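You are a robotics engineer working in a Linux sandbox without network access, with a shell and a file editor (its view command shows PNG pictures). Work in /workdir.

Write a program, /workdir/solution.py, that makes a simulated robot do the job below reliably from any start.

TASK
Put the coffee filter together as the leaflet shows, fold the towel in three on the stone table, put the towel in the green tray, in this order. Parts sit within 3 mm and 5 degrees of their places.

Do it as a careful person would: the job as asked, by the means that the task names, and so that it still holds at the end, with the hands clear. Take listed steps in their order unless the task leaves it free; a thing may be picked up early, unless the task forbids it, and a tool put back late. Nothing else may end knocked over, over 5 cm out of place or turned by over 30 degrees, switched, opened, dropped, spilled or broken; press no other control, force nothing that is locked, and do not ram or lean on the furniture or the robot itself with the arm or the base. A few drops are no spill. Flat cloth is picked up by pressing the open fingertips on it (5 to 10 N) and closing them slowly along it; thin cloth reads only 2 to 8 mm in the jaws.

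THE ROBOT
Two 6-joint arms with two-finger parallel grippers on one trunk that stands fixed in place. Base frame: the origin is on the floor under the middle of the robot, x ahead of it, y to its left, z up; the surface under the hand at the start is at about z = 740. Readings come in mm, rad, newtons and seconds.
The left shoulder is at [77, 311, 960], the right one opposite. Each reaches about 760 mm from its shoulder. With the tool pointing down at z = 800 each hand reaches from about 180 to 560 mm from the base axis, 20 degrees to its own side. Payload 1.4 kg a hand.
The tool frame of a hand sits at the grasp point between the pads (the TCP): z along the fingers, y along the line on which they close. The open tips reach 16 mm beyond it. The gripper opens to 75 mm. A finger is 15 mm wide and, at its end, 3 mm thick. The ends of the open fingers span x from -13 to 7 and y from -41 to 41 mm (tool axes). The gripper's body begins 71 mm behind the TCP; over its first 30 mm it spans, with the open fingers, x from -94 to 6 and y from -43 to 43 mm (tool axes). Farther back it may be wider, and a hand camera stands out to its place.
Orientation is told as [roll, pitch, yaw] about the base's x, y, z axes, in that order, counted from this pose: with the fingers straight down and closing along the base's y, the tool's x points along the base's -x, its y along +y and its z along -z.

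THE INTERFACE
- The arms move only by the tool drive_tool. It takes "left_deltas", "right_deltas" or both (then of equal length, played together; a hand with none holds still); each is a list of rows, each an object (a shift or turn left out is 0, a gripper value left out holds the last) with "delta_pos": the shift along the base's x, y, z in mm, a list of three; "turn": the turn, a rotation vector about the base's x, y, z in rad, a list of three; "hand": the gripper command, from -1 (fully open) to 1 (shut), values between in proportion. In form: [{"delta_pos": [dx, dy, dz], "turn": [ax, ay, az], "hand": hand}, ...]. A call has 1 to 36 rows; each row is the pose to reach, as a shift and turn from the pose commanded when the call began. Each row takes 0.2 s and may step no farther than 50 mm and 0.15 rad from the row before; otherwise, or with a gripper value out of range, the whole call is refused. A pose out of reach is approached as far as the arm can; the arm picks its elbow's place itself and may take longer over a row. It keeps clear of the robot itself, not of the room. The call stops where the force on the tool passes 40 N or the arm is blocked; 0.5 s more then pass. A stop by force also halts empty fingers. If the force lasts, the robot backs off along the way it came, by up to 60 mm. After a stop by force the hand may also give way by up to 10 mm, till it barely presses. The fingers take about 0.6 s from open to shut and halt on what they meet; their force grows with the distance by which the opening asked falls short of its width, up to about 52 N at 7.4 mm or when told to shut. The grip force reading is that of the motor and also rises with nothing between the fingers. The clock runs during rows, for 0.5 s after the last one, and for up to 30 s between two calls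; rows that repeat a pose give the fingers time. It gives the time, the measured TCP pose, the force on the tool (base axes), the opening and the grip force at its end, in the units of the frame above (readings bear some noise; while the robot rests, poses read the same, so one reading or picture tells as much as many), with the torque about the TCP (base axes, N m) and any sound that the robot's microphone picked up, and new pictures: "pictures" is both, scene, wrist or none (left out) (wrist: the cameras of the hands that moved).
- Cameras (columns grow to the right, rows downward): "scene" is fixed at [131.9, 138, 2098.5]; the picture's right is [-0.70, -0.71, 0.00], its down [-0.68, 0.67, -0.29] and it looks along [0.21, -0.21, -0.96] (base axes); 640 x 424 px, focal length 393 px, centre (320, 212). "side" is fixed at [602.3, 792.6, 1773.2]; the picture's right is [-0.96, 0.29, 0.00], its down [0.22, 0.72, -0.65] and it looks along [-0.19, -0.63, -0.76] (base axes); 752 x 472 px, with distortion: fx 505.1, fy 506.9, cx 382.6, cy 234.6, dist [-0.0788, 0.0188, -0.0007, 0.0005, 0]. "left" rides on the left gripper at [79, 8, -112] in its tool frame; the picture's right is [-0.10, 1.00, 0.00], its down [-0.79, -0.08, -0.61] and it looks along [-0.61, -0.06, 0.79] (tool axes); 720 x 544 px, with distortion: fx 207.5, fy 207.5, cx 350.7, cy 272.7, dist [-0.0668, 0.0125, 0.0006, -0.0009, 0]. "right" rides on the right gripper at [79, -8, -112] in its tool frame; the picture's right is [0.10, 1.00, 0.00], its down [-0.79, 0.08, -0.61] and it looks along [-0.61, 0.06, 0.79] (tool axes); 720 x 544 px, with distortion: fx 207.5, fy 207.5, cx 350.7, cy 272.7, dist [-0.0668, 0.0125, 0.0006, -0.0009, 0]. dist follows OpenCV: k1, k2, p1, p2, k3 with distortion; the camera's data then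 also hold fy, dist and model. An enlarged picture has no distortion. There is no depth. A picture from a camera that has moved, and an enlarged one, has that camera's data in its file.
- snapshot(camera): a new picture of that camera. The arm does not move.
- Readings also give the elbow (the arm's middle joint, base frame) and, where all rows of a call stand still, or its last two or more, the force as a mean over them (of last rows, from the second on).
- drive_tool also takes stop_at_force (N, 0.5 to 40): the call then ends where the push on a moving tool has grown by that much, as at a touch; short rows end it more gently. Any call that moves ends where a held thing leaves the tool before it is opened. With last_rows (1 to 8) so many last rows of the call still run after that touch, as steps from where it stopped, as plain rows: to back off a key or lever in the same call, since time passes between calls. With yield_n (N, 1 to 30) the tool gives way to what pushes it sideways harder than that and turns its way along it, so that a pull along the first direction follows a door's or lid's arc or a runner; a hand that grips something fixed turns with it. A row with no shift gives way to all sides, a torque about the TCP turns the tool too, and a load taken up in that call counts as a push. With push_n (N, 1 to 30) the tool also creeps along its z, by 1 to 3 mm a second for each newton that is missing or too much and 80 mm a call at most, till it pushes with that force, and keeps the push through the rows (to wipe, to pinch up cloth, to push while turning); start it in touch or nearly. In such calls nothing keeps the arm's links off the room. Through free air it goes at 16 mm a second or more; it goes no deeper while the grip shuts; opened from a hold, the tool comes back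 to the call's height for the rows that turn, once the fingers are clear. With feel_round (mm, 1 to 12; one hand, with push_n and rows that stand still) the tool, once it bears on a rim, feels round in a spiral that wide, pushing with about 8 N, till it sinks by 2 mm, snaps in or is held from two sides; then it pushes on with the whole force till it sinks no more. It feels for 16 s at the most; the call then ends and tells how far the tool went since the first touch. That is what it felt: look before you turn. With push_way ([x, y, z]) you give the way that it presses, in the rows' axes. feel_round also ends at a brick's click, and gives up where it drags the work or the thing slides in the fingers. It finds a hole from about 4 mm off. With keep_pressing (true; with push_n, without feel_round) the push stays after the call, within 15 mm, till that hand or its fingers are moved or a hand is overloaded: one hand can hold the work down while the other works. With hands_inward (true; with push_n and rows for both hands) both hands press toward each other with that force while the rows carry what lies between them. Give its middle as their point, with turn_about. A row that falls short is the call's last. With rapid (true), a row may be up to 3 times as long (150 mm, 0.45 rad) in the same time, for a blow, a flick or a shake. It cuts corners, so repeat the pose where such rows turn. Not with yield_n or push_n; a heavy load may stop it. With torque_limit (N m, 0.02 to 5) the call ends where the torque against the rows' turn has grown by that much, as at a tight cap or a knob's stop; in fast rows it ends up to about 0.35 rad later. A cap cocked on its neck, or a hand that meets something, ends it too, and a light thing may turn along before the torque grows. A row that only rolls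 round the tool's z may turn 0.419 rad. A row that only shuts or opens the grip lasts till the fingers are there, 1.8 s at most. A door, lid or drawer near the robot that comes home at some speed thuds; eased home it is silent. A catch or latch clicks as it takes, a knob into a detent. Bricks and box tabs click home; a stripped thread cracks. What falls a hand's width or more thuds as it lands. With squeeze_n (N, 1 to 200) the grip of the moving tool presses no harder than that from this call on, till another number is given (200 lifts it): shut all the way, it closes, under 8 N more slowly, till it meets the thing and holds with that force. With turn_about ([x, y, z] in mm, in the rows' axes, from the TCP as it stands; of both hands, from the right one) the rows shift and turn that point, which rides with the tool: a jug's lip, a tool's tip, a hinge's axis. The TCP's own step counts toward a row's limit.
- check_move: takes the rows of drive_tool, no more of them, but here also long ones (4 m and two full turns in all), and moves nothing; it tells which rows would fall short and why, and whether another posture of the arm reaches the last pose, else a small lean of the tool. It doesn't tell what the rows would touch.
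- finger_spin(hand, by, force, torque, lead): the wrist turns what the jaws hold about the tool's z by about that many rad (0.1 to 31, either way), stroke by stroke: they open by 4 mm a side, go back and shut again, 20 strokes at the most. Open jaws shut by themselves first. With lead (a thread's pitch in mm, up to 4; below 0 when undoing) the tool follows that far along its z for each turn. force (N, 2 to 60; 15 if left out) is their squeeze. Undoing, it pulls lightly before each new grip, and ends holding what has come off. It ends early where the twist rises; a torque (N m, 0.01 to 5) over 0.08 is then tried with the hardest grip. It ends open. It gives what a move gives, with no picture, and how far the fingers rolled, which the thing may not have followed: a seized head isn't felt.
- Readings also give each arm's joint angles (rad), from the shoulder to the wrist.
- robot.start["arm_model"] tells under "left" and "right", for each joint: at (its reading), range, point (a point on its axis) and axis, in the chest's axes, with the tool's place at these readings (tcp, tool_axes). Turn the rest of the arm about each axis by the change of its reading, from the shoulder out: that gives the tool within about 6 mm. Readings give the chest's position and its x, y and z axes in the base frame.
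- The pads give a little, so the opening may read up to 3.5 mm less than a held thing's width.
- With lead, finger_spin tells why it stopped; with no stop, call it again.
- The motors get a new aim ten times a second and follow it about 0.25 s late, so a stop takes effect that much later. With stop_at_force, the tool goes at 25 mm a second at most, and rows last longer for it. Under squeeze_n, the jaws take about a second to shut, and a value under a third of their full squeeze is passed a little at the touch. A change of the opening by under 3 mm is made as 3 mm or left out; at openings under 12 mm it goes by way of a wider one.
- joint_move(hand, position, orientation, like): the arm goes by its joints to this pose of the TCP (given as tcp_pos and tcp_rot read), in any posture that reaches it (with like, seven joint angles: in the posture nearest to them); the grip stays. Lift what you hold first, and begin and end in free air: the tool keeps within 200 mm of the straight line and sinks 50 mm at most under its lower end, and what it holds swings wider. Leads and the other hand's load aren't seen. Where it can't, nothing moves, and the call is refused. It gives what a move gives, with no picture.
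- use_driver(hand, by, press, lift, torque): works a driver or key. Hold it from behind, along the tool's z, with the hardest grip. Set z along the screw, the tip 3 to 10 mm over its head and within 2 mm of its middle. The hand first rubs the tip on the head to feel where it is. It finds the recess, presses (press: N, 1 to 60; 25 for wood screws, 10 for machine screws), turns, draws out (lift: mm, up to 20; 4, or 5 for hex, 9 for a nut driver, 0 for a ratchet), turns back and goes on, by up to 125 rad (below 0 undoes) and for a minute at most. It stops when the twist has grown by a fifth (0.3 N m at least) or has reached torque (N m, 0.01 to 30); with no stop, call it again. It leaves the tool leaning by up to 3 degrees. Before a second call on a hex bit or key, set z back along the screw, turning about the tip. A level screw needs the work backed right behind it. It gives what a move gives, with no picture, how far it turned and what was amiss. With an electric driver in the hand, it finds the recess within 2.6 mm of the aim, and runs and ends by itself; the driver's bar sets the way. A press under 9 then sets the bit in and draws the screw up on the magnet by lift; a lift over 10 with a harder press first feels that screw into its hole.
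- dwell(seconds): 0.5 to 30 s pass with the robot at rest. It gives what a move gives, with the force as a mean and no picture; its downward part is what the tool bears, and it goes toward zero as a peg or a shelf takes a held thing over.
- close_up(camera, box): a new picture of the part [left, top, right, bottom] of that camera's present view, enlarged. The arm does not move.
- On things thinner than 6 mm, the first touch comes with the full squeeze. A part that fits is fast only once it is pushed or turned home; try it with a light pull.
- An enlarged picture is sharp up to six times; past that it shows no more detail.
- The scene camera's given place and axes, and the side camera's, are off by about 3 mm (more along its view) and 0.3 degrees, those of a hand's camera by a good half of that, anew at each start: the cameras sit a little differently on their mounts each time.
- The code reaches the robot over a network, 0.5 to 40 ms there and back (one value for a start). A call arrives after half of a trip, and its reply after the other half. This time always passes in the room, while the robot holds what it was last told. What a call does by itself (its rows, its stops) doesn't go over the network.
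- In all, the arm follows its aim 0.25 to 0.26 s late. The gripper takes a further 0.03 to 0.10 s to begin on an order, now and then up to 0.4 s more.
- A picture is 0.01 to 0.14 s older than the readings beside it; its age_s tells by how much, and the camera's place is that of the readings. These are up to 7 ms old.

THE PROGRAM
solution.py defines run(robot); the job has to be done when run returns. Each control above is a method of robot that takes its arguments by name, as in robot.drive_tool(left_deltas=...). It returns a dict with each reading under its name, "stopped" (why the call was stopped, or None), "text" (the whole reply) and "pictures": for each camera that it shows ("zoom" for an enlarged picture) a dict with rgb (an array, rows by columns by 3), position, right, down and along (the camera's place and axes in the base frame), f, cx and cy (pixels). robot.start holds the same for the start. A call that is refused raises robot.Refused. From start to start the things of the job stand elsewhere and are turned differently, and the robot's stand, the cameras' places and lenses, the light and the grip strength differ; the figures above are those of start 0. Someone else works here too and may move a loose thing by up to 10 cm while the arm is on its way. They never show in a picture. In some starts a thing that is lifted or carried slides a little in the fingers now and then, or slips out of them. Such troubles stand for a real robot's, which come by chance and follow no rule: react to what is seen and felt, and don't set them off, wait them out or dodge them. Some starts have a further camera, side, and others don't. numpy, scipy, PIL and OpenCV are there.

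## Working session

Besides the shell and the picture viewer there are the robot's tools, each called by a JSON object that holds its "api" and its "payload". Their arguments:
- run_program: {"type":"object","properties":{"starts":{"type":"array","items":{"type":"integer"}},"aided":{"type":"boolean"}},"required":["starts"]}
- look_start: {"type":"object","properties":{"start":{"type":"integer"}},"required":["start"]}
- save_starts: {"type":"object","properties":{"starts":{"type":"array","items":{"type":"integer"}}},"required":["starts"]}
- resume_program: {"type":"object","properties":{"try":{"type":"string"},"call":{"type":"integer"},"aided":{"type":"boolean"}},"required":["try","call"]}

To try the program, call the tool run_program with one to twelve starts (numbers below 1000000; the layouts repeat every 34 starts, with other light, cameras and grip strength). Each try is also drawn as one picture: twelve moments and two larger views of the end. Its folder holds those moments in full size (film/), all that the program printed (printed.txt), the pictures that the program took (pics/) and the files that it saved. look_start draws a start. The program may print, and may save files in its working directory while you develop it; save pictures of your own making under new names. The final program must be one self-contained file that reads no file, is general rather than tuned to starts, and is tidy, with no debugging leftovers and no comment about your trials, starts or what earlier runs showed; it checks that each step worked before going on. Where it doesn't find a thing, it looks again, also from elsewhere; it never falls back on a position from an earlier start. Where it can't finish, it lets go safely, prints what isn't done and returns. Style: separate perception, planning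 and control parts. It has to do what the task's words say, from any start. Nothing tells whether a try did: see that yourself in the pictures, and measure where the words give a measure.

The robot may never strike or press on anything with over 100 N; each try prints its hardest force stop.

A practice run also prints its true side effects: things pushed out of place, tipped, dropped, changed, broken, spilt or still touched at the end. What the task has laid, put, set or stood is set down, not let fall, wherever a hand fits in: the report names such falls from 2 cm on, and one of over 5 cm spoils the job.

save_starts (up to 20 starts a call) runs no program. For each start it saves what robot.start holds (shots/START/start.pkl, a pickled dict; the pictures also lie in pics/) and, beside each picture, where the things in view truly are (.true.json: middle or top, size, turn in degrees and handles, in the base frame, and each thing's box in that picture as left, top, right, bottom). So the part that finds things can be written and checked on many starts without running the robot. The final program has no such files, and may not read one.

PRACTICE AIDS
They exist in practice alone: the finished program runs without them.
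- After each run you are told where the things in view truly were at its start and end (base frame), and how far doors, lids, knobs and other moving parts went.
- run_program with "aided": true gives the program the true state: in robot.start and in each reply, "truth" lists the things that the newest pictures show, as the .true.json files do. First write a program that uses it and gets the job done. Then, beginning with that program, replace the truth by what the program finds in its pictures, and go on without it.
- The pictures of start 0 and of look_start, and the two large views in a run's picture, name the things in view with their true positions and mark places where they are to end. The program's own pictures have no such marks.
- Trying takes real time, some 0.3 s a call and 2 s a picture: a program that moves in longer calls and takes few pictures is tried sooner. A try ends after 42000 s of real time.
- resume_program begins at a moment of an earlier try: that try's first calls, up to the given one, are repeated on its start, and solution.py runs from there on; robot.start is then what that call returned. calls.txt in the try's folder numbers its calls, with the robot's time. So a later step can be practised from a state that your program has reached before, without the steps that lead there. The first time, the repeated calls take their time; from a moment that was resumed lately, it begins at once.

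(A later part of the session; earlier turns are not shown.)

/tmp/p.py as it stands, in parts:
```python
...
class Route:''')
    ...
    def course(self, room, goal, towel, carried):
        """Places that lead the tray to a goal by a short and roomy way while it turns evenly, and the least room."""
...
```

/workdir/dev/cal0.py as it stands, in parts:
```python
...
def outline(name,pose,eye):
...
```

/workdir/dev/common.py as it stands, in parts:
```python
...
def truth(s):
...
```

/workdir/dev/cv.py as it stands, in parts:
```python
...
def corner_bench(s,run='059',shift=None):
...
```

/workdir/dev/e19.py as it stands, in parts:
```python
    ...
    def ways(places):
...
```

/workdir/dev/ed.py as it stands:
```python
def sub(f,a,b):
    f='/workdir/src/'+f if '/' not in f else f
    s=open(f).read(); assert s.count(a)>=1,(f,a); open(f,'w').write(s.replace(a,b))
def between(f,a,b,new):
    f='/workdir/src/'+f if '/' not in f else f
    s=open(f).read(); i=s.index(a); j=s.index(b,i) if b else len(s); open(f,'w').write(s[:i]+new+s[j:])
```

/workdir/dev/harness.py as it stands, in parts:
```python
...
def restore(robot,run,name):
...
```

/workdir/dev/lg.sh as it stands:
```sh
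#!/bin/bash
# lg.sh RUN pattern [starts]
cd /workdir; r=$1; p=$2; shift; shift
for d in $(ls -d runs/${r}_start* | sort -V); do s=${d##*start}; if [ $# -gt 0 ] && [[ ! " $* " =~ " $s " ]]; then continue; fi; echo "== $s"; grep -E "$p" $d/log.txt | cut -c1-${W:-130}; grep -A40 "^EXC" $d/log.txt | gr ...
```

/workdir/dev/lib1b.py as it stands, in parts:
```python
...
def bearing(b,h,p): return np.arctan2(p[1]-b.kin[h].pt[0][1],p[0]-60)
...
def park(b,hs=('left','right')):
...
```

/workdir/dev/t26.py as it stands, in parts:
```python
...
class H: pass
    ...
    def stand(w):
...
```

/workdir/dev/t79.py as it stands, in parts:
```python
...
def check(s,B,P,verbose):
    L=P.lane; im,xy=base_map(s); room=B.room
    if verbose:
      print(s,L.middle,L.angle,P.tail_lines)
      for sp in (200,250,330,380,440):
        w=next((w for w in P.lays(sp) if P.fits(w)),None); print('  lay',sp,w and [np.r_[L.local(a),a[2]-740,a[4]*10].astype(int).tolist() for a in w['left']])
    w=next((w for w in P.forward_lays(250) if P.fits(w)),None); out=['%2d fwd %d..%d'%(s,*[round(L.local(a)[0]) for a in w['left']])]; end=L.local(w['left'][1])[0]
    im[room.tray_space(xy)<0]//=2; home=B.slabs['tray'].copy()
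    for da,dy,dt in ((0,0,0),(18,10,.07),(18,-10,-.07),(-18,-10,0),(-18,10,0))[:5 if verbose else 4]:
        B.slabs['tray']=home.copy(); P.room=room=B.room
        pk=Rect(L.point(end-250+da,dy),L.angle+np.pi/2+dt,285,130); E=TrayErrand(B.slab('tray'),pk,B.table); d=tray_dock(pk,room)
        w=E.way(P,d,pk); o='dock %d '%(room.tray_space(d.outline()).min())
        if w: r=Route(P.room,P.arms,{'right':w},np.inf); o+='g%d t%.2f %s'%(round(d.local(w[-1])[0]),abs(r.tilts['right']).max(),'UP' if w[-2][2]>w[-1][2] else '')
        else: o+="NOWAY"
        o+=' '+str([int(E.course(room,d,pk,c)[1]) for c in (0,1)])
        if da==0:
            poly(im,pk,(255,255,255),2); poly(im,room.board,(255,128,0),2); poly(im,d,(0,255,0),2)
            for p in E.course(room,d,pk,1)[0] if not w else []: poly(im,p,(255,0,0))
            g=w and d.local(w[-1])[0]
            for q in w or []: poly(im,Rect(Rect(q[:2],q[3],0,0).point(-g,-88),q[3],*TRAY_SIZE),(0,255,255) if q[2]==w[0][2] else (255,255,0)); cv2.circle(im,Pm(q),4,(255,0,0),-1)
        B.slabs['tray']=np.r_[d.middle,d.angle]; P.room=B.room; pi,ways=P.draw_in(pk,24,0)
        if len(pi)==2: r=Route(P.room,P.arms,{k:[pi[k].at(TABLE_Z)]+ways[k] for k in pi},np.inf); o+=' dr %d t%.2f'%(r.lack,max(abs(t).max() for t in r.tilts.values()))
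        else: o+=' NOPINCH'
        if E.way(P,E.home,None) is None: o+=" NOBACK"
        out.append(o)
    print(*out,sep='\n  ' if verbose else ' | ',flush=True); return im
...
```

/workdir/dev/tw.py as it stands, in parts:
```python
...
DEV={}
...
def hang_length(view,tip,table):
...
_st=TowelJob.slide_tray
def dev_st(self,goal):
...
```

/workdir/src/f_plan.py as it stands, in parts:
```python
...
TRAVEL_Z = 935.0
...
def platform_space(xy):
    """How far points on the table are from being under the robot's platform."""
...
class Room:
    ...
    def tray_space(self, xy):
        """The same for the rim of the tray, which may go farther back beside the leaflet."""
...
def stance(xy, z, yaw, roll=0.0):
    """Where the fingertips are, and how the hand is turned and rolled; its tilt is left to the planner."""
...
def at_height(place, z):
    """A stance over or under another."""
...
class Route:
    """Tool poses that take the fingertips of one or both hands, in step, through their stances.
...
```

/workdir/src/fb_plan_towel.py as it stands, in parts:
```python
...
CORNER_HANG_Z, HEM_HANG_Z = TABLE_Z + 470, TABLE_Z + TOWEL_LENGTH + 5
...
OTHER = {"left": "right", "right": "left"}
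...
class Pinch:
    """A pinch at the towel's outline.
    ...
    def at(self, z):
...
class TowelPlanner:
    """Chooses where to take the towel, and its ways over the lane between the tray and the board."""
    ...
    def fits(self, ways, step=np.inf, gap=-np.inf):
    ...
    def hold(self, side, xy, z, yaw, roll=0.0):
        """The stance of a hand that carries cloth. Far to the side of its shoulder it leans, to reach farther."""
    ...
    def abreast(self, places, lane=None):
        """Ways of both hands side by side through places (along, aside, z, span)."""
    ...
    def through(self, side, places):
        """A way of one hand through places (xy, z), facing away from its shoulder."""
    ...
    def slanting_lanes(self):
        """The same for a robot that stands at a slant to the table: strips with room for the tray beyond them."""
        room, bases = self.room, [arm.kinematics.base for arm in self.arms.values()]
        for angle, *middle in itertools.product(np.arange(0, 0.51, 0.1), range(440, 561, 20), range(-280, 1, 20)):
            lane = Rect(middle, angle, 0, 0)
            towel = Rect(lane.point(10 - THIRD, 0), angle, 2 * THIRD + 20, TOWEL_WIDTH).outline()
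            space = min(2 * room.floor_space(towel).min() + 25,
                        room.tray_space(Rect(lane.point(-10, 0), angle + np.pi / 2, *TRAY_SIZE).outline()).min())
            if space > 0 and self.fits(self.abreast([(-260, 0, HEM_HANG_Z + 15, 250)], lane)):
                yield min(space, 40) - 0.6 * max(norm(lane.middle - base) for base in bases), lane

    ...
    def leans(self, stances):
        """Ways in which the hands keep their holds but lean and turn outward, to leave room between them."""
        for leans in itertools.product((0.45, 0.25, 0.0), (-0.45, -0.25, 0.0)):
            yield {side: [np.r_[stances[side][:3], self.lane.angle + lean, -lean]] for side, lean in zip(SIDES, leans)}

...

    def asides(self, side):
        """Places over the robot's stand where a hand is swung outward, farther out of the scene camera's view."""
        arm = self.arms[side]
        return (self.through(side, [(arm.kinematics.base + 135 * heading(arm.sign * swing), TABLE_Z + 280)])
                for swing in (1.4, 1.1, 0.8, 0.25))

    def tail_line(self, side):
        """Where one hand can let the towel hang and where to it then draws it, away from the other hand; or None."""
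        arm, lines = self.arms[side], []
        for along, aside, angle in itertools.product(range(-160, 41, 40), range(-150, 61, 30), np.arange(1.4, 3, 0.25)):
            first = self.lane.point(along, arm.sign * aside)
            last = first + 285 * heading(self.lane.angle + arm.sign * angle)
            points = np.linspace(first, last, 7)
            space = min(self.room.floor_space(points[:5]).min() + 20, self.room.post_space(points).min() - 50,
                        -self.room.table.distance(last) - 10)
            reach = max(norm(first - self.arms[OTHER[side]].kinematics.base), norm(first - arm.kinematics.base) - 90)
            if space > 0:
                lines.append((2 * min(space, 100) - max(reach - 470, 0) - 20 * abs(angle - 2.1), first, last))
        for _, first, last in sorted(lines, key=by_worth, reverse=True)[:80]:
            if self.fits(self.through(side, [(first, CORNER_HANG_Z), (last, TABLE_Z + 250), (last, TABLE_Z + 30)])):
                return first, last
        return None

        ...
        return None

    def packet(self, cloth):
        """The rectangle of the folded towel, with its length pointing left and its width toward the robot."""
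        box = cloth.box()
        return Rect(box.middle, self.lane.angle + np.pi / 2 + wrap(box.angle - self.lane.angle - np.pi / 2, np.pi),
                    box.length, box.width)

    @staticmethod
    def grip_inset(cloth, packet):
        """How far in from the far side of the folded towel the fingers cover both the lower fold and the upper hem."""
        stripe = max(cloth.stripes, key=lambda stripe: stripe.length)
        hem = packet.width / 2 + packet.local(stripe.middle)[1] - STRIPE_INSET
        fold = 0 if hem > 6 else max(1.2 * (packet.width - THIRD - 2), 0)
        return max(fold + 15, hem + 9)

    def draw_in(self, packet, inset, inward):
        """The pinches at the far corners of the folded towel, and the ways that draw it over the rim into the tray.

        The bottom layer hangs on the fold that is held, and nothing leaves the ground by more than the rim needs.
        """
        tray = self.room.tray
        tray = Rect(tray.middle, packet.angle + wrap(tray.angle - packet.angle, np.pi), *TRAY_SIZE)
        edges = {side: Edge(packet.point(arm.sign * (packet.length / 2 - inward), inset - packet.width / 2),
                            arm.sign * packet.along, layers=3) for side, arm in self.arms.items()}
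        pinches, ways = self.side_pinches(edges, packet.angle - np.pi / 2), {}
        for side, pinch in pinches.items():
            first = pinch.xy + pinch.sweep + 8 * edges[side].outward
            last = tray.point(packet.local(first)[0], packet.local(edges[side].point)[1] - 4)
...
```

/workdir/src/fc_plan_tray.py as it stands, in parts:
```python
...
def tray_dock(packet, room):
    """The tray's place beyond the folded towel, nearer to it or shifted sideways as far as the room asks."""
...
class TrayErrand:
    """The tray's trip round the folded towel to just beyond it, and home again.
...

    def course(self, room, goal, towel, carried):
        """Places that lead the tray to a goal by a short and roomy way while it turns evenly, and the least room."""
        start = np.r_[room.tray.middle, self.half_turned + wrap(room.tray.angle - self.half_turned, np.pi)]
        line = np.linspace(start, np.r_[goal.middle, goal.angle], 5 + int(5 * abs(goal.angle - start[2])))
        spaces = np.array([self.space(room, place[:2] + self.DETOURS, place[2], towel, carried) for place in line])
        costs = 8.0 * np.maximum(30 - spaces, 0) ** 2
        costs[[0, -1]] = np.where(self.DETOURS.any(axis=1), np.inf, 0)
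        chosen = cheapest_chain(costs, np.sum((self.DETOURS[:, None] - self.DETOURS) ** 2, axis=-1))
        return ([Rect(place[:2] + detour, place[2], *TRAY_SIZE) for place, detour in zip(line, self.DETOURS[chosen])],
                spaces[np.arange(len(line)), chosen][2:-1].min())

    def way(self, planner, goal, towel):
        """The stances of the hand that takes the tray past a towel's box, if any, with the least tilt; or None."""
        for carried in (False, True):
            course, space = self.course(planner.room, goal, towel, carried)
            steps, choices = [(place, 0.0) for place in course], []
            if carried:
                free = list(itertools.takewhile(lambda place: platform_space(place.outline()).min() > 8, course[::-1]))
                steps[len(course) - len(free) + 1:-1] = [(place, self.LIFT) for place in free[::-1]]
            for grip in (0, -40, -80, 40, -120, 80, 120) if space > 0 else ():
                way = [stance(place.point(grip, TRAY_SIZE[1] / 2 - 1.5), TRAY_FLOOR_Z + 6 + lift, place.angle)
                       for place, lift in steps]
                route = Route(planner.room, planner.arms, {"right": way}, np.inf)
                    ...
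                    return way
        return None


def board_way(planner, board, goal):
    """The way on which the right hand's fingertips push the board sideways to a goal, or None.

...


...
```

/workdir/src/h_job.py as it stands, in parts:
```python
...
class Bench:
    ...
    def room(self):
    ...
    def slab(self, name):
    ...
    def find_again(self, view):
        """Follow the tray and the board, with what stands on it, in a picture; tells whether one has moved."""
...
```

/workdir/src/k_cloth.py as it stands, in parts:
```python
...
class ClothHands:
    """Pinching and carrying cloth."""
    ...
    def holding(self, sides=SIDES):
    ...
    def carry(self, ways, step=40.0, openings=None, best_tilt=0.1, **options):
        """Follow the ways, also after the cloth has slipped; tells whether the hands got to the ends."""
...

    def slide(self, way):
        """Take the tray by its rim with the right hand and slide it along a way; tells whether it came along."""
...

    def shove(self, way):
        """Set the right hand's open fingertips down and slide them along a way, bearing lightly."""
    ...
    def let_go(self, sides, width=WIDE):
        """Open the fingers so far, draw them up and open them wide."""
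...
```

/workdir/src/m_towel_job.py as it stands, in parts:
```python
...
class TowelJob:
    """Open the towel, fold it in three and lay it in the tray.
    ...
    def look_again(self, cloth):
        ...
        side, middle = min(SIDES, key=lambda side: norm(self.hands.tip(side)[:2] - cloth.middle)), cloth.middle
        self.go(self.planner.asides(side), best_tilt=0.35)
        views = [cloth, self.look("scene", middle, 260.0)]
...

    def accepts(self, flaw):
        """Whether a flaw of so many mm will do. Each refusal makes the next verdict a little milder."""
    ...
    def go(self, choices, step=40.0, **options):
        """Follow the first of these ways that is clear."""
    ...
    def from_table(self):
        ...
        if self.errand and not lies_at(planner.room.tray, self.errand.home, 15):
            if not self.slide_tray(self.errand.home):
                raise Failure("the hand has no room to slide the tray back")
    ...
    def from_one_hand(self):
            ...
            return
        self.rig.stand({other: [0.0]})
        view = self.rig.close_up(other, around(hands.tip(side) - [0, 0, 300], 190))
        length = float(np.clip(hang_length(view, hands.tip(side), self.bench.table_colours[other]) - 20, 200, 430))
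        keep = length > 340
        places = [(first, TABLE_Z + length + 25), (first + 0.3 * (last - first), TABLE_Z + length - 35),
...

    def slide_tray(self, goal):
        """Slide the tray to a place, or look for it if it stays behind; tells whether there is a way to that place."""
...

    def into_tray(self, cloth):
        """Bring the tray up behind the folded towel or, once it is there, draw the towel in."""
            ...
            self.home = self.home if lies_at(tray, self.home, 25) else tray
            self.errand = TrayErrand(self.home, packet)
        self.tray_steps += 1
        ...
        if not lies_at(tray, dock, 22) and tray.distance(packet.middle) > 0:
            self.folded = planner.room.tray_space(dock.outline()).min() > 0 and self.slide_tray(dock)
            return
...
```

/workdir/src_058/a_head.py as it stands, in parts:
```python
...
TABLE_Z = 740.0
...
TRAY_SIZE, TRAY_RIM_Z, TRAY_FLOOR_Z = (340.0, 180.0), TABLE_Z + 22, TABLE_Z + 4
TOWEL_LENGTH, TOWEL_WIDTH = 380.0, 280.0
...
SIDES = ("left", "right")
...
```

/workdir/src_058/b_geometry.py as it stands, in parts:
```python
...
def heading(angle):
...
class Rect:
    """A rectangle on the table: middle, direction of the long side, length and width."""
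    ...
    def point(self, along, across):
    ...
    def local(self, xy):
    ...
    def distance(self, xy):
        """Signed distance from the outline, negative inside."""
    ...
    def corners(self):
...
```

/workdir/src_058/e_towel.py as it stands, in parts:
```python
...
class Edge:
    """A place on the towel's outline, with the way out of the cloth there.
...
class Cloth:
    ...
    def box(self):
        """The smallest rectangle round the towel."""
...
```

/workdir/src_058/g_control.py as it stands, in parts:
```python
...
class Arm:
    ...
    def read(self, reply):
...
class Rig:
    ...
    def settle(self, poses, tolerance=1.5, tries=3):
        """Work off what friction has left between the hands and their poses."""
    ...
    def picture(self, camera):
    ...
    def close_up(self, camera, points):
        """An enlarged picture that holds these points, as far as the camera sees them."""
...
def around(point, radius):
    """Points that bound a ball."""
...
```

View /workdir/dev/m2.png

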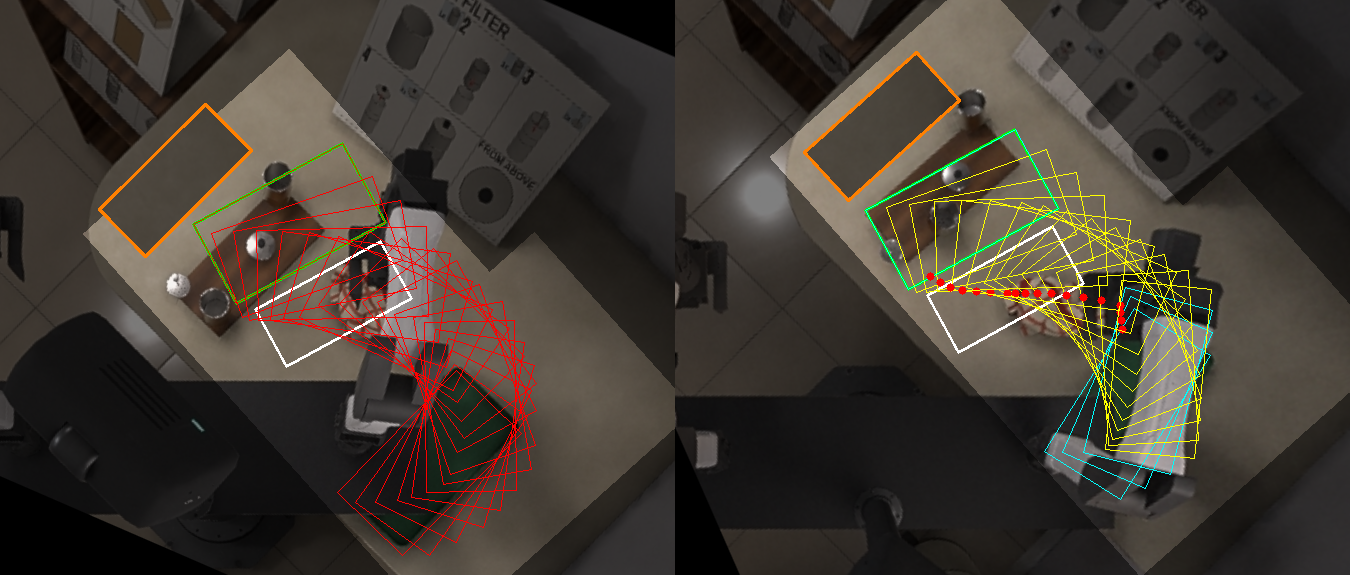

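```bash
cd /workdir/dev; cat > t82.py <<'EOF'
from cv import *
B,P=corner_bench(48); L=P.lane; room=B.room
pk=Rect(L.point(70-250,0),L.angle+np.pi/2,285,130); E=TrayErrand(B.slab('tray'),pk,B.table); d=tray_dock(pk,room)
c,_=E.course(room,d,pk,True)
for g in (80,120,135):
    way=[stance(p.point(g,88.5),TRAY_FLOOR_Z+6+36*(i>6),p.angle) for i,p in enumerate(c)]
    r=Route(room,P.arms,{'right':way},np.inf); print(g,r.lack,r.tilts['right'],[int(Route(room,P.arms,{'right':[w]},np.inf).lack) for w in way])
for side,arm in P.arms.items():
    e=Edge(pk.point(arm.sign*pk.length/2,24-65),arm.sign*pk.along,layers=3); p=Pinch(e,L.angle); print(side,[(int(Route(room,P.arms,{side:[w]},np.inf).lack)) for w in p.way()+[p.at(TABLE_Z)]])
EOF
python3 t82.py
```

```text
80 8.768177415735863 [-0.5  -0.5  -0.15 -0.05 -0.05 -0.    0.1   0.1   0.1   0.1   0.1   0.1   0.1   0.1   0.1   0.1   0.1   0.1   0.1 ] [8, 3, 0, 0, 0, 0, 0, 0, 0, 0, 0, 0, 0, 0, 0, 0, 0, 0, 0]
120 0.0 [-0.15 -0.15 -0.05  0.05 -0.    0.05  0.1   0.1   0.1   0.1   0.1   0.1   0.1   0.1   0.1   0.1   0.1   0.1   0.1 ] [0, 0, 0, 0, 0, 0, 0, 0, 0, 0, 0, 0, 0, 0, 0, 0, 0, 0, 0]
135 0.0 [-0.15 -0.1  -0.    0.1   0.05  0.1   0.1   0.1   0.1   0.1   0.1   0.1   0.1   0.1   0.1   0.1   0.1   0.1   0.1 ] [0, 0, 0, 0, 0, 0, 0, 0, 0, 0, 0, 0, 0, 0, 0, 0, 0, 0, 0]
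left [0, 0, 0, 0]
right [0, 0, 0, 2]
```

```bash
cd /workdir/dev; cat > /tmp/p.py <<'EOF'
from ed import *
f='fc_plan_tray.py'
between(f,'    @staticmethod\n    def space(','    def course(','''    @staticmethod
    def space(room, middles, angle, towel, carried):
        """The room round the tray at these places. A tray that is carried may be over the towel, off the platform."""
        tray = Rect((0, 0), angle, *TRAY_SIZE)
        outlines = middles[:, None] + tray.outline()
        beside = np.inf
        if towel:
            beside = np.c_[towel.distance(outlines), tray.distance(towel.corners() - middles[:, None])].min(axis=1) - 8
        if carried:
            beside = np.maximum(beside - 40, platform_space(outlines).min(axis=1))
        return np.minimum(room.tray_space(outlines).min(axis=1), beside)

''')
between(f,'    def way(self, planner, goal, towel):','def board_way(','''    def ways(self, course, carried):
        """The hand's stances along a course for several grips on the rim, each with the grip's lever."""
        steps = [(place, 0.0) for place in course]
        if carried:
            free = list(itertools.takewhile(lambda place: platform_space(place.outline()).min() > 8, course[::-1]))
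            steps[len(course) - len(free) + 1:-1] = [(place, self.LIFT) for place in free[::-1]]
        for grip in range(-120, 121, 40):
            yield abs(grip), [stance(place.point(grip, TRAY_SIZE[1] / 2 - 1.5), TRAY_FLOOR_Z + 6 + lift, place.angle)
                              for place, lift in steps]

    def move(self, planner, goal, towel):
        """The way and the steady tilt of the hand that takes the tray to a goal, past the towel if given; or None."""
        for carried in (False, True):
            (course, space), moves = self.course(planner.room, goal, towel, carried), []
            for lever, way in self.ways(course, carried) if space > 0 else ():
                tilts = Route(planner.room, planner.arms, {"right": way}, np.inf).tilts["right"]
                tilt = tilts[abs(tilts - 0.1).argmax()]
                moves.append((abs(tilt) + lever / 300, way, tilt))
            for _, way, tilt in sorted(moves, key=by_worth):
                if planner.fits({"right": [at_height(way[0], TRAVEL_Z)] + way}, 60.0):
                    return way, tilt
        return None


''')
f='k_cloth.py'
between(f,'    def slide(self, way):','    def shove(','''    def slide(self, way, tilt):
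        """Take the tray by its rim with the right hand and lead it along a way; tells whether it came along."""
        arm, width = self.arms["right"], 20.0
        approach = [at_height(way[0], z) for z in (TRAVEL_Z, TRAY_RIM_Z + 12)]
        self.carry({"right": approach}, (45.0, 35.0), {"right": width}, tilt)
        self.rig.settle({"right": arm.aim}, 1.5, 2)
        try:
            if not self.carry({"right": way[:1]}, 10.0, best_tilt=tilt, stop_at_force=14.0):
                return False
            self.rig.stand({"right": [0.0] * 2}, squeeze_n=50.0)
            eased = {"right": [at_height(place, place[2] + 2) for place in way]}
            return bool(self.holding(["right"]) and self.carry(eased, 25.0, best_tilt=tilt) and self.holding(["right"]))
        finally:
            self.let_go(["right"], width)

''')
f='m_towel_job.py'
between(f,'    def slide_tray(self, goal):','    def into_tray(','''    def slide_tray(self, goal, towel):
        """Take the tray to a place, or look for it if it stays behind; tells whether there is a way to that place."""
        outside_tray = self.planner.room.tray.distance(towel.middle) > 0
        move = self.errand.move(self.planner, goal, towel if outside_tray else None)
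        if move and self.hands.slide(*move):
            self.bench.slabs["tray"] = np.r_[goal.middle, goal.angle]
        elif move:
            self.bench.find_again(self.rig.picture("right"))
        return move is not None

''')
sub(f,'self.slide_tray(dock)','self.slide_tray(dock, packet)')
sub(f,'self.slide_tray(self.errand.home)','self.slide_tray(self.errand.home, cloth.box())')
sub(f,'TrayErrand(self.home, packet)','TrayErrand(self.home, packet, planner.room.table)')
f='fb_plan_towel.py'
sub(f,'''            if space > 0 and self.fits(self.abreast([(-260, 0, HEM_HANG_Z + 15, 250)], lane)):''','''            places = (-260, 0, HEM_HANG_Z + 15, 250), (-150, 0, TABLE_Z, TOWEL_WIDTH + 110)
            if space > 0 and self.fits(self.abreast(places, lane)):''')
EOF
PYTHONPATH=.:$PYTHONPATH python3 /tmp/p.py
python3 - <<'EOF'
s=open('t79.py').read()
s=s.replace("w=E.way(P,d,pk);","w,tt=E.move(P,d,pk) or (None,0);").replace("{'right':w},np.inf); o+='g%d t%.2f %s'%(round(d.local(w[-1])[0]),abs(r.tilts['right']).max(),","{'right':w},np.inf,tt); o+='g%d t%.2f~%.2f %s'%(round(d.local(w[-1])[0]),tt,np.ptp(r.tilts['right']),").replace("E.way(P,E.home,None)","E.move(P,E.home,None)")
open('t79.py','w').write(s)
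EOF
python3 t79.py; grep -n "slide\|errand\|\.way(" cl0.py cl1.py tw.py | cut -c1-250
```

```text
48 [ 460. -180.] 0.0 {'left': (array([ 340., -240.]), array([388.44,  40.85])), 'right': (array([380., -30.]), array([ 224.  , -268.52]))}
  lay 200 [[130, 100, 400, -2], [-250, 100, 110, -1]]
  lay 250 [[130, 125, 400, -1], [-250, 125, 110, 0]]
  lay 330 [[130, 165, 303, 0], [-253, 165, 40, 0]]
  lay 380 [[45, 160, 270, 0], [-253, 160, 40, 0]]
  lay 440 [[0, 160, 239, 0], [-253, 160, 40, 0]]
48 fwd -260..70
  dock 22 g120 t-0.20~0.00  [10, 16] dr 0 t0.35
  dock 23 g120 t-0.20~0.05  [5, 17] dr 0 t0.30
  dock 23 g120 t-0.15~0.00 UP [-2, 23] dr 0 t0.55
  dock 22 g120 t-0.20~0.00  [9, 13] dr 0 t0.30
  dock 21 g120 t-0.20~0.00  [16, 26] dr 0 t0.25
66 [ 520. -180.] 0.5 {'left': None, 'right': (array([ 406.65, -139.37]), array([ 384.1 , -423.48]))}
  lay 200 [[130, 99, 400, -8], [-278, 99, 110, -5]]
  lay 250 [[130, 125, 400, -8], [-278, 124, 110, -5]]
  lay 330 [[130, 134, 303, -7], [-253, 135, 40, -5]]
  lay 380 [[130, 160, 270, -7], [-253, 160, 40, -5]]
  lay 440 [[45, 160, 239, -6], [-253, 160, 40, -5]]
66 fwd -280..80
  dock 33 g80 t-0.00~0.00 UP [0, 31] dr 0 t0.35
  dock 19 g80 t-0.00~0.00 UP [-9, 21] dr 0 t0.40
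  dock 23 g80 t-0.00~0.00 UP [-5, 33] dr 0 t0.40
  dock 39 g80 t-0.00~0.20  [1, 35] dr 0 t0.30
  dock 19 g80 t-0.00~0.00  [4, 28] dr 0 t0.30
tw.py:90:_st=TowelJob.slide_tray
tw.py:94:TowelJob.slide_tray=dev_st
tw.py:100:    if f=='slide': print('SLIDE',r,self.arms['right'].opening,self.arms['right'].force)
```

```bash
cd /workdir/dev; cat > /tmp/p.py <<'EOF'
from ed import *
f='fb_plan_towel.py'
sub(f,'''            yield {side: [np.r_[stances[side][:3], self.lane.angle + lean, -lean]] for side, lean in zip(SIDES, leans)}''','''            yield {side: [self.hold(side, stances[side][:2], stances[side][2], self.lane.angle + lean, -lean)]
                   for side, lean in zip(SIDES, leans)}''')
sub('fc_plan_tray.py','''        for carried in (False, True):
            (course''','''        for carried, margin in ((False, 6), (True, 0)):
            (course''')
sub('fc_plan_tray.py','if space > 0 else ():','if space > margin else ():')
EOF
PYTHONPATH=.:$PYTHONPATH python3 /tmp/p.py; cat tw.py; grep -n "def hang_length" -A22 ../src/e_towel.py
```

```text
exec(open('/workdir/dev/vis.py').read())
DEV={}
def posts_from_truth(B):
    T=B.rig.robot.truth; B.posts=[(*(np.array(T[n]['centre'])+toff(B))[:2],32.,895. if 'cup' in n else 825.) for n in T if 'filter' in n and 'board' not in n and 'leaflet' not in n]
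def tcorners(J): return np.array(J.rig.robot.truth['towel']['own_corners'])+toff(J.bench)
def put(im,txt): cv2.putText(im,txt,(4,432),0,.8,(0,0,0),4); cv2.putText(im,txt,(4,432),0,.8,(255,255,255),2)
_look=TowelJob.look
def dev_look(self,camera,*a,**k):
    c=_look(self,camera,*a,**k); spy=self.rig.robot; v=self.rig.true_view(camera,View(spy.last['pictures']['zoom'])); t=spy.truth['towel']; C=tcorners(self); tag=sys._getframe(1).f_code.co_name.replace('from_','')[:4]+'F'*bool(self.folded)+'H'*bool(self.by_hem)
    im,P0=draw_cloth(c,v,''); f=441/len(im); im=cv2.resize(im,(441,441)); P=lambda p:tuple(int(a*f) for a in P0(p))
    put(im,'%d #%d %s o%.2f'%(start_no(),spy.n,tag,t['lies_open']))
    for i,p in enumerate(C): cv2.putText(im,str(i),P(p),0,.7,(255,0,255),2)
    TowelJob.im=(im,P,'top_%03d.png'%spy.n); cv2.imwrite(TowelJob.im[2],im[...,::-1])
    print('LOOK #%d'%spy.n,tag,np.c_[self.planner.lane.local(C),C[:,2]-740].astype(int).tolist(),[int(norm(C[i]-C[i-1])) for i in range(4)],t['lies_open'],t['top_z'],'hems',[(int(h.frame.width),len(h.corners),int(h.flaw),int(h.overhang)) for h in c.hems],{k:v for k,v in t.items() if k not in('name','centre','corners','own_corners','lies_open','top_z','box')} or '')
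    pickle.dump((v,t,self.bench.slabs,toff(self.bench),c.grid.origin,c.grid.count,self.bench.table_colours[camera],self.planner.lane,tag,np.packbits(c.hidden)),open('look_%03d.pkl'%spy.n,'wb'))
    return c
TowelJob.look=dev_look
_pinch=ClothHands.pinch
def dev_pinch(self,pinches):
    if hasattr(TowelJob,'im'):
        im,P,f=TowelJob.im
        for h,p in pinches.items():
            d=left_of(heading(p.yaw))*p.width/2; cv2.line(im,P(p.xy-d),P(p.xy+d),(0,0,0),3); cv2.putText(im,h[0].upper(),P(p.xy+d),0,.8,(0,0,0),2)
        cv2.imwrite(f,im[...,::-1])
    held=_pinch(self,pinches)
    for h,p in pinches.items():
        print('PINCH #%d'%self.rig.robot.n,h,'flat' if p.edge.flat else 'end' if p.edge.body is not None else 'tip','V%s b%d w%d'%(getattr(p.edge,'v','-'),p.edge.breadth,p.width),'op',self.arms[h].opening,'tilt %.2f'%np.arccos(-self.arms[h].aim[1][2,2]),'err',np.r_[(self.tip(h)[:2]-p.xy-p.sweep)@np.c_[heading(p.yaw),left_of(heading(p.yaw))],self.tip(h)[2]-740])
        if DEV.get('shots') and p.edge.flat: shot(self.bench,self,h,'',45)
    return held
ClothHands.pinch=dev_pinch
def side_top(J,tag,P=None,rad=330):
    B=J.bench; B.rig.rest(); side_view(B.rig.robot,at(J.planner.lane.point(-90,0),930) if P is None else P,rad); im=B.rig.robot.last['pictures']['zoom']['rgb']; w=im.shape[1]; im=cv2.resize(im[:,w//2-236:w//2+236],(441,441))
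    im=np.clip(im*1.3,0,255).astype(np.uint8); put(im,'%d #%d %s'%(start_no(),B.rig.robot.n,tag)); cv2.imwrite('top_%03d.png'%B.rig.robot.n,im[...,::-1])
def holds(J):
    C=tcorners(J); return {h:(int(np.linalg.norm(C-J.hands.tip(h),axis=1).argmin()),int(np.linalg.norm(C-J.hands.tip(h),axis=1).min()),J.rig.arms[h].opening) for h in J.hands.holding(SIDES)}
_hl=hang_length
def hang_length(view,tip,table):
    L=_hl(view,tip,table); J=DEV['J']; C=tcorners(J); print('HANG #%d est %d true %d'%(J.rig.robot.n,L,tip[2]-C[:,2].min()),holds(J))
    pickle.dump((view,tip,table,C),open('hang_%03d.pkl'%J.rig.robot.n,'wb')); return L
_spread=TowelJob.stretch
def dev_spread(self,*q):
    a=self.span; DEV['T']=[]; s=_spread(self,*q); self.rig.picture('scene'); print('SPREAD #%d'%self.rig.robot.n,int(a),int(self.span),holds(self),DEV['T'][-2:],'hang',int(self.hands.tip('left')[2]-tcorners(self)[:,2].min()),'of',int(self.hands.tip('left')[2]-740)); return s
TowelJob.stretch=dev_spread
_ten=ClothHands.tension
def dev_ten(self):
    t=_ten(self); DEV['T'].append((int(self.span()),round(float(t),1))); return t
ClothHands.tension=dev_ten
_press=ClothHands.press
def dev_press(self,w,sh,sq):
    if sq>20: print('STIFF',{h:self.arms[h].opening for h in w})
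    _press(self,w,sh,sq)
ClothHands.press=dev_press
_pd=TowelJob.put_down
def dev_pd(self):
    import traceback; e=sys.exc_info(); spy=self.rig.robot
    print('TROUBLE #%d'%spy.n,e[1],'>'.join(f.name for f in traceback.extract_tb(e[2]) if 'dev_' not in f.name))
    self.rig.robot=None; pickle.dump(self,open('trouble_%03d.pkl'%spy.n,'wb')); self.rig.robot=spy; _pd(self)
TowelJob.put_down=dev_pd
_sv=TowelJob.survey
def dev_sv(self):
    self.bench.park()
    if self.folded: checkpoint(self,self.rig,'f_%d'%(self.rig.robot.n+1))
    if self.rig.robot.t>DEV.get('limit',1e9): raise SystemError('time')
    return _sv(self)
TowelJob.survey=dev_sv
for _n in ('from_one_hand','from_both_hands'):
    def _w(f):
        def dev_g(J):
            if J.rig.robot.t>DEV.get('limit',1e9)+60: raise SystemError('time')
            return f(J)
        return dev_g
    setattr(TowelJob,_n,_w(getattr(TowelJob,_n)))
def true_err(C):
    best=None
    for m in (1,-1):
        I=np.array([(0,140*m),(0,-140*m),(THIRD,-140*m),(THIRD,140*m)],float); I-=I.mean(0); X=C[:,:2]-C[:,:2].mean(0)
        a=np.arctan2(np.sum(I[:,0]*X[:,1]-I[:,1]*X[:,0]),np.sum(I*X)); e=np.linalg.norm(I@rotation([0,0,a])[:2,:2].T-X,axis=1)
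        if best is None or e.max()<best.max(): best=e
    return best
_flaw=Cloth.fold_flaw
def dev_flaw(self):
    J=DEV['J']; f=_flaw(self); b=self.box(); C=tcorners(J); t=J.bench.slab('tray')
    print('PACKET #%d t%d flaw %.0f true'%(J.rig.robot.n,J.rig.robot.t,f),true_err(C).astype(int),'hems %d %d'%(norm(C[0]-C[1]),norm(C[2]-C[3])),'%d x %d'%(b.length,b.width),'out %d'%t.distance(self.points).max(),'at',t.local(b.middle).astype(int),'z',int(C[:,2].max()-740)); return f
Cloth.fold_flaw=dev_flaw
_so=ClothHands.smooth_out
def dev_so(self,*a):
    J=DEV['J']; C=tcorners(J); op=[self.arms[h].opening for h in SIDES]; sp=self.span(); _so(self,*a); self.rig.picture('scene'); D=tcorners(J); i=min((0,2),key=lambda i:norm(D[i]+D[i+1]-self.tip('left')-self.tip('right')))
    print('WIPE #%d'%self.rig.robot.n,sys._getframe(1).f_code.co_name,op,'span %d hem before %d after %d z'%(sp,norm(C[i]-C[i+1]),norm(D[i]-D[i+1])),(D[i:i+2,2]-740).astype(int))
ClothHands.smooth_out=dev_so
_st=TowelJob.slide_tray
def dev_st(self,goal):
    spy=self.rig.robot; n=spy.n; ok=_st(self,goal); self.bench.park(); self.rig.picture('scene'); t=spy.truth['green tray']
    c=np.array(t['centre'])+toff(self.bench); print('TRAY #%d-%d'%(n,spy.n),'off',goal.local(c).astype(int),'turn %.0f'%np.degrees(wrap(np.radians(t['yaw']+90)-goal.angle,np.pi)),'z',t['centre'][2],ok); return ok
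TowelJob.slide_tray=dev_st
_carry=ClothHands.carry
def dev_carry(self,ways,*a,**k):
    r=_carry(self,ways,*a,**k); f=sys._getframe(1).f_code.co_name
    if f=='draw' and len(ways['left'])==1: print('LIFTED',[self.arms[h].opening for h in SIDES])
    elif f=='draw': side_top(DEV['J'],'drawn',self.tip('left')/2+self.tip('right')/2-[40,0,0],210); print('DRAWN inset %d'%DEV.get('inset',-1),[self.arms[h].opening for h in SIDES],r)
    if f=='slide': print('SLIDE',r,self.arms['right'].opening,self.arms['right'].force)
    return r
ClothHands.carry=dev_carry
_di=TowelPlanner.draw_in
def dev_di(self,packet,inset,*a): DEV['inset']=inset; return _di(self,packet,inset,*a)
TowelPlanner.draw_in=dev_di
42:def hang_length(view, tip, table):
43-    """How far the towel hangs below the fingertips, in a picture from the side."""
44-    aside, drop = np.meshgrid(np.arange(-120, 121, 1.5), np.arange(0, 500, 1.5))
45-    points = at(tip[:2] + aside[..., None] * left_of(unit((tip - view.position)[:2])), tip[2] - drop)
46-    return float(drop[towel_mask(redness(view, points, table)[0])].max(initial=0))
47-
48-
49-def steps_from(mask, cell):
50-    """For each cell of a mask, the length in cells of the way to it from one of them."""
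51-    steps, reached = np.zeros(mask.shape), np.zeros(mask.shape, np.uint8)
52-    reached[cell] = 1
53-    kernels = [cv2.getStructuringElement(shape, (3, 3)) for shape in (cv2.MORPH_CROSS, cv2.MORPH_RECT)]
54-    for count in itertools.count(1):
55-        grown = cv2.dilate(reached, kernels[count % 2]) & mask
56-        if np.array_equal(grown, reached):
57-            return steps
58-        steps[grown > reached], reached = count, grown
59-
60-
61-class Edge:
62-    """A place on the towel's outline, with the way out of the cloth there.
63-
64-    breadth tells how blunt the outline is. At the end of a stripe, corner tells how well the pattern fits
```

```bash
cd /workdir/dev; cat > /tmp/p.py <<'EOF'
from ed import *
f='fb_plan_towel.py'
between(f,'    def asides(self, side):','    def tail_line(','''    def over_stand(self, side, swings):
        """Places over the robot's stand where a hand is swung outward by so much, or inward."""
        arm = self.arms[side]
        return (self.through(side, [(arm.kinematics.base + 135 * heading(arm.sign * swing), TABLE_Z + 280)])
                for swing in swings)

''')
f='m_towel_job.py'
sub(f,'self.planner.asides(side)','self.planner.over_stand(side, (1.4, 1.1, 0.8, 0.25))')
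between(f,'''        self.rig.stand({other: [0.0]})''','''        keep = length > 340''','''        length = self.hanging_length(side)
''')
sub(f,'''    def accepts(self, flaw):''','''    def hanging_length(self, side):
        """How far the towel hangs from one hand, as the other one sees it."""
        other, tip = self.rig.arms[OTHER[side]], self.hands.tip(side)
        if other.sign * other.kinematics.bearing(tip) < -0.85:
            self.go(self.planner.over_stand(other.side, (-0.7, -0.4, 0.0)), best_tilt=0.35)
        self.rig.stand({other.side: [0.0]})
        view = self.rig.close_up(other.side, around(tip - [0, 0, 300], 190))
        return float(np.clip(hang_length(view, tip, self.bench.table_colours[other.side]) - 20, 200, 430))

    def accepts(self, flaw):''')
s=open('tw.py').read()
s=s.replace("def dev_st(self,goal):","def dev_st(self,goal,*a):").replace("ok=_st(self,goal);","ok=_st(self,goal,*a);")
s+='''_sh=ClothHands.shove
def dev_sh(self,way):
    spy=self.rig.robot; n=spy.n; f=lambda:[(spy.truth[k]['centre'],spy.truth[k]['yaw']) for k in ('coffee filter board','filter lid')]; a=f(); _sh(self,way); self.bench.park(); self.rig.picture('scene'); print('SHOVE #%d-%d'%(n,spy.n),[w[:3].astype(int).tolist() for w in way],a,'->',f())
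ClothHands.shove=dev_sh
_pa=TowelPlanner.__init__
def dev_pa(self,*a): _pa(self,*a); print('LANE',self.lane and (self.lane.middle,self.lane.angle,self.tail_lines))
TowelPlanner.__init__=dev_pa
'''
open('tw.py','w').write(s)
EOF
PYTHONPATH=.:$PYTHONPATH python3 /tmp/p.py; cat > e42.py <<'EOF'
def run(robot):
    B=restore(robot,'059','filter'); rig=B.rig; rig.still=False; DEV['limit']=rig.robot.t+1500
    J=DEV['J']=TowelJob(B)
    try: J.run()
    except (Failure,SystemError) as e: print('EXC',e)
    B.park(); print('DONE',rig.robot.t)
EOF
./mk.sh harness.py cl0.py cl1.py tw.py e42.py; python3 undefined.py
```

```text
name draw_cloth 3105
attrs {'co_name': 3192, 'ModuleType': 3041, 'f_code': 3192, 'mid': 3076, 'dwell': 1794, 'drive_tool': 1850, 'format_exc': 3219, 'check_move': 1920, 'snapshot': 1939, 'extract_tb': 3151}
```

{"api": "resume_program", "payload": {"try": "059_start48", "call": 270, "aided": true}}

```text
start 48: the program ran to its end; ended at 1038 s after 451 calls; force stops 0; side effects: none; picture: runs/062_start48/film.png
truly, at the start (base frame, mm): plain filter cup middle [322.0, -41.0, 777.0], turned 1.0 degrees; pierced filter chamber middle [556.0, -161.0, 782.0], turned -131.0 degrees; filter plunger middle [375.0, 34.0, 773.0], turned 134.0 degrees; filter lid middle [451.0, -129.0, 761.0], turned 45.0 degrees; towel middle [319.0, -360.0, 762.0], its own corners [[338.0, -398.0, 741.0], [236.0, -412.0, 741.0], [274.0, -429.0, 776.0], [438.0, -299.0, 741.0]], 21% lying open; stone table top [350.0, -421.0, 740.0], turned -135.0 degrees; green tray middle [35.0, -461.0, 751.0], turned -134.0 degrees; coffee filter board middle [426.0, -105.0, 744.0], turned -135.0 degrees
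truly, at the end (base frame, mm): plain filter cup middle [439.0, 58.0, 777.0], turned 12.0 degrees; pierced filter chamber middle [439.0, 59.0, 833.0], turned -95.0 degrees; filter plunger middle [441.0, 61.0, 831.0], turned 153.0 degrees; filter lid middle [440.0, 60.0, 873.0], turned 79.0 degrees; towel middle [76.0, -463.0, 755.0], its own corners [[146.0, -309.0, 741.0], [185.0, -562.0, 745.0], [84.0, -627.0, 751.0], [-99.0, -426.0, 745.0]], 47% lying open; stone table top [350.0, -421.0, 740.0], turned -135.0 degrees; towel tray top [43.0, -470.0, 744.0], turned -133.0 degrees; green tray middle [43.0, -470.0, 751.0], turned -133.0 degrees
```

```bash
cd /workdir/dev; W=260 ./lg.sh 062 '^(PINCH|HANG|SPREAD|TROUBLE|PACKET|WIPE|TRAY|SLIDE|LIFTED|DRAWN|DONE|EXC|SHOVE|LANE|CHECK)'; ./tops.sh 062 5 330
```

```text
== 48
LANE None
SHOVE #270-278 [[350, -159, 740], [534, 6, 740]] [([426.0, -105.0, 744.0], -135.0), ([350.0, -28.0, 873.0], 67.0)] -> [([484.0, -52.0, 744.0], -133.0), ([397.0, 13.0, 873.0], 70.0)]
SHOVE #279-288 [[410, -109, 740], [534, 6, 740]] [([484.0, -52.0, 744.0], -133.0), ([397.0, 13.0, 873.0], 70.0)] -> [([547.0, 6.0, 744.0], -130.0), ([438.0, 49.0, 873.0], 76.0)]
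SHOVE #289-298 [[477, -55, 740], [534, 6, 740]] [([547.0, 6.0, 744.0], -130.0), ([438.0, 49.0, 873.0], 76.0)] -> [([577.0, 39.0, 744.0], -130.0), ([468.0, 81.0, 873.0], 78.0)]
SHOVE #299-308 [[507, -23, 740], [534, 6, 740]] [([577.0, 39.0, 744.0], -130.0), ([468.0, 81.0, 873.0], 78.0)] -> [([584.0, 47.0, 744.0], -130.0), ([473.0, 87.0, 873.0], 78.0)]
LANE (array([ 460., -180.]), 0.0, {'left': (array([ 340., -240.]), array([388.4,  40.9])), 'right': (array([380., -30.]), array([ 224. , -268.5]))})
PINCH #318 right tip V- b45 w48 op 3.4 tilt 0.09 err [-4.3 -5.3  0.9]
HANG #322 est 375 true 404 {'right': (3, 6, 3.4)}
PINCH #331 left tip V- b48 w48 op 2.5 tilt 0.14 err [ 2.2 -4.9  1.8]
SPREAD #340 295 391 {'left': (1, 46, 2.8), 'right': (3, 8, 3.4)} [(381, 2.8), (396, 6.3)] hang 207 of 407
PINCH #350 right flat V- b51 w36 op 2.2 tilt 0.10 err [-0.2  5.9  2.1]
SPREAD #362 195 366 {'left': (1, 39, 2.8), 'right': (2, 17, 3.1)} [(355, 2.6), (371, 5.1)] hang 245 of 405
PINCH #373 right flat V- b52 w36 op 2.0 tilt 0.10 err [-0.3 11.4  0.4]
SPREAD #387 195 415 {'left': (1, 39, 2.8), 'right': (3, 19, 2.0)} [(404, 3.1), (420, 5.4)] hang 214 of 406
PINCH #398 left flat V- b46 w36 op 2.0 tilt 0.57 err [15.4 -5.2  2.7]
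SPREAD #406 195 272 {'left': (2, 18, 2.8), 'right': (3, 20, 2.0)} [(262, 0.2), (277, 3.5)] hang 365 of 404
HANG #413 est 436 true 461 {'right': (3, 21, 2.0)}
PINCH #422 left tip V- b43 w48 op 2.0 tilt 0.13 err [ 2.1 -3.6  2.3]
SPREAD #431 356 440 {'left': (1, 35, 2.2), 'right': (3, 21, 2.0)} [(426, 2.1), (445, 2.2)] hang 182 of 290
PINCH #442 right flat V- b52 w36 op 2.8 tilt 0.11 err [-3.5  1.8  1.4]
SPREAD #449 195 241 {'left': (1, 38, 2.0), 'right': (0, 22, 2.8)} [(229, 2.0), (246, 4.5)] hang 363 of 402
WIPE #463 turn_back [2.0, 2.8] span 247 hem before 242 after 276 z [20  5]
PINCH #470 left flat V- b55 w36 op 2.0 tilt 0.23 err [ 5.7 -3.1 -0.1]
PINCH #470 right flat V- b55 w36 op 2.2 tilt 0.13 err [ 3.1  0.9 -0. ]
SPREAD #478 217 256 {'left': (2, 21, 2.0), 'right': (3, 14, 2.2)} [(256, 1.4), (261, 0.7)] hang 368 of 405
WIPE #492 fold [2.0, 2.2] span 258 hem before 264 after 281 z [4 3]
CHECKPOINT f_494 494
PACKET #497 t651 flaw 4 true [2 4 3 0] hems 283 281 286 x 130 out 438 at [ -8 385] z 4
SLIDE True 21.3 [-0.8  1.6  1.4]
SLIDE True 21.3 [0.3 0.5 1.3]
SLIDE True 2.8 [ 3.1  2.7 -3.6]
TRAY #497-509 off [3 0] turn 1 z 751.0 True
CHECKPOINT f_510 510
PACKET #517 t690 flaw 4 true [2 4 3 0] hems 283 281 287 x 130 out 150 at [ 32 174] z 4
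PINCH #521 left tip V- b55 w50 op 5.3 tilt 0.29 err [ 6.  -9.3  5.1]
PINCH #521 right tip V- b55 w50 op 8.4 tilt 0.22 err [ 2.4 -4.3  1.7]
LIFTED [3.1, 8.4]
LIFTED [3.1, 8.4]
WIPE #533 draw [3.1, 8.4] span 219 hem before 224 after 285 z [10  4]
CHECKPOINT f_535 535
PACKET #542 t734 flaw 4 true [4 2 4 0] hems 284 285 289 x 132 out 141 at [ 13 164] z 10
PINCH #546 left tip V- b55 w50 op 3.6 tilt 0.28 err [ 4.1 -9.8  9.7]
PINCH #546 right tip V- b55 w50 op 2.5 tilt 0.24 err [ 6.  -2.1  3.3]
LIFTED [3.1, 2.5]
DRAWN inset 19 [3.1, 2.5] True
WIPE #561 draw [3.1, 2.5] span 204 hem before 217 after 275 z [10  5]
CHECKPOINT f_563 563
PACKET #566 t772 flaw 132 true [74 20  7 72] hems 254 275 278 x 260 out 85 at [20 30] z 10
SLIDE True 21.6 [-0.4  0.2  0.5]
SLIDE True 21.6 [0.8 0.5 2.3]
SLIDE True 2.5 [-0.2  2.2  0. ]
TRAY #566-579 off [8 0] turn 1 z 751.0 True
LANE (array([ 460., -180.]), 0.0, {'left': (array([ 340., -240.]), array([388.4,  40.9])), 'right': (array([380., -30.]), array([ 224. , -268.5]))})
TROUBLE #585 no hand can take the towel where it lies work>from_table>first_pinch
TROUBLE #592 no hand can take the towel where it lies work>from_table>first_pinch
TROUBLE #599 no hand can take the towel where it lies work>from_table>first_pinch
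TROUBLE #606 no hand can take the towel where it lies work>from_table>first_pinch
TROUBLE #613 no hand can take the towel where it lies work>from_table>first_pinch
TROUBLE #620 no hand can take the towel where it lies work>from_table>first_pinch
TROUBLE #627 no hand can take the towel where it lies work>from_table>first_pinch
TROUBLE #634 no hand can take the towel where it lies work>from_table>first_pinch
TROUBLE #641 no hand can take the towel where it lies work>from_table>first_pinch
TROUBLE #648 no hand can take the towel where it lies work>from_table>first_pinch
TROUBLE #655 no hand can take the towel where it lies work>from_table>first_pinch
TROUBLE #662 no hand can take the towel where it lies work>from_table>first_pinch
TROUBLE #669 no hand can take the towel where it lies work>from_table>first_pinch
SHOVE #669-678 [[544, 21, 748], [370, -140, 748]] [([584.0, 47.0, 744.0], -130.0), ([473.0, 87.0, 873.0], 78.0)] -> [([582.0, 45.0, 744.0], -130.0), ([471.0, 86.0, 873.0], 78.0)]
SHOVE #680-689 [[537, 20, 748], [370, -140, 748]] [([582.0, 45.0, 744.0], -130.0), ([471.0, 86.0, 873.0], 78.0)] -> [([580.0, 43.0, 744.0], -130.0), ([469.0, 84.0, 873.0], 77.0)]
SHOVE #691-700 [[537, 20, 748], [370, -140, 748]] [([580.0, 43.0, 744.0], -130.0), ([469.0, 84.0, 873.0], 77.0)] -> [([578.0, 42.0, 744.0], -131.0), ([468.0, 83.0, 873.0], 77.0)]
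SHOVE #701-710 [[538, 15, 748], [370, -140, 748]] [([578.0, 42.0, 744.0], -131.0), ([468.0, 83.0, 873.0], 77.0)] -> [([570.0, 31.0, 744.0], -133.0), ([462.0, 78.0, 873.0], 75.0)]
SHOVE #711-720 [[529, 7, 748], [370, -140, 748]] [([570.0, 31.0, 744.0], -133.0), ([462.0, 78.0, 873.0], 75.0)] -> [([550.0, 21.0, 744.0], -128.0), ([440.0, 60.0, 873.0], 79.0)]
EXC the board does not go back to its place
DONE 1038.1
```

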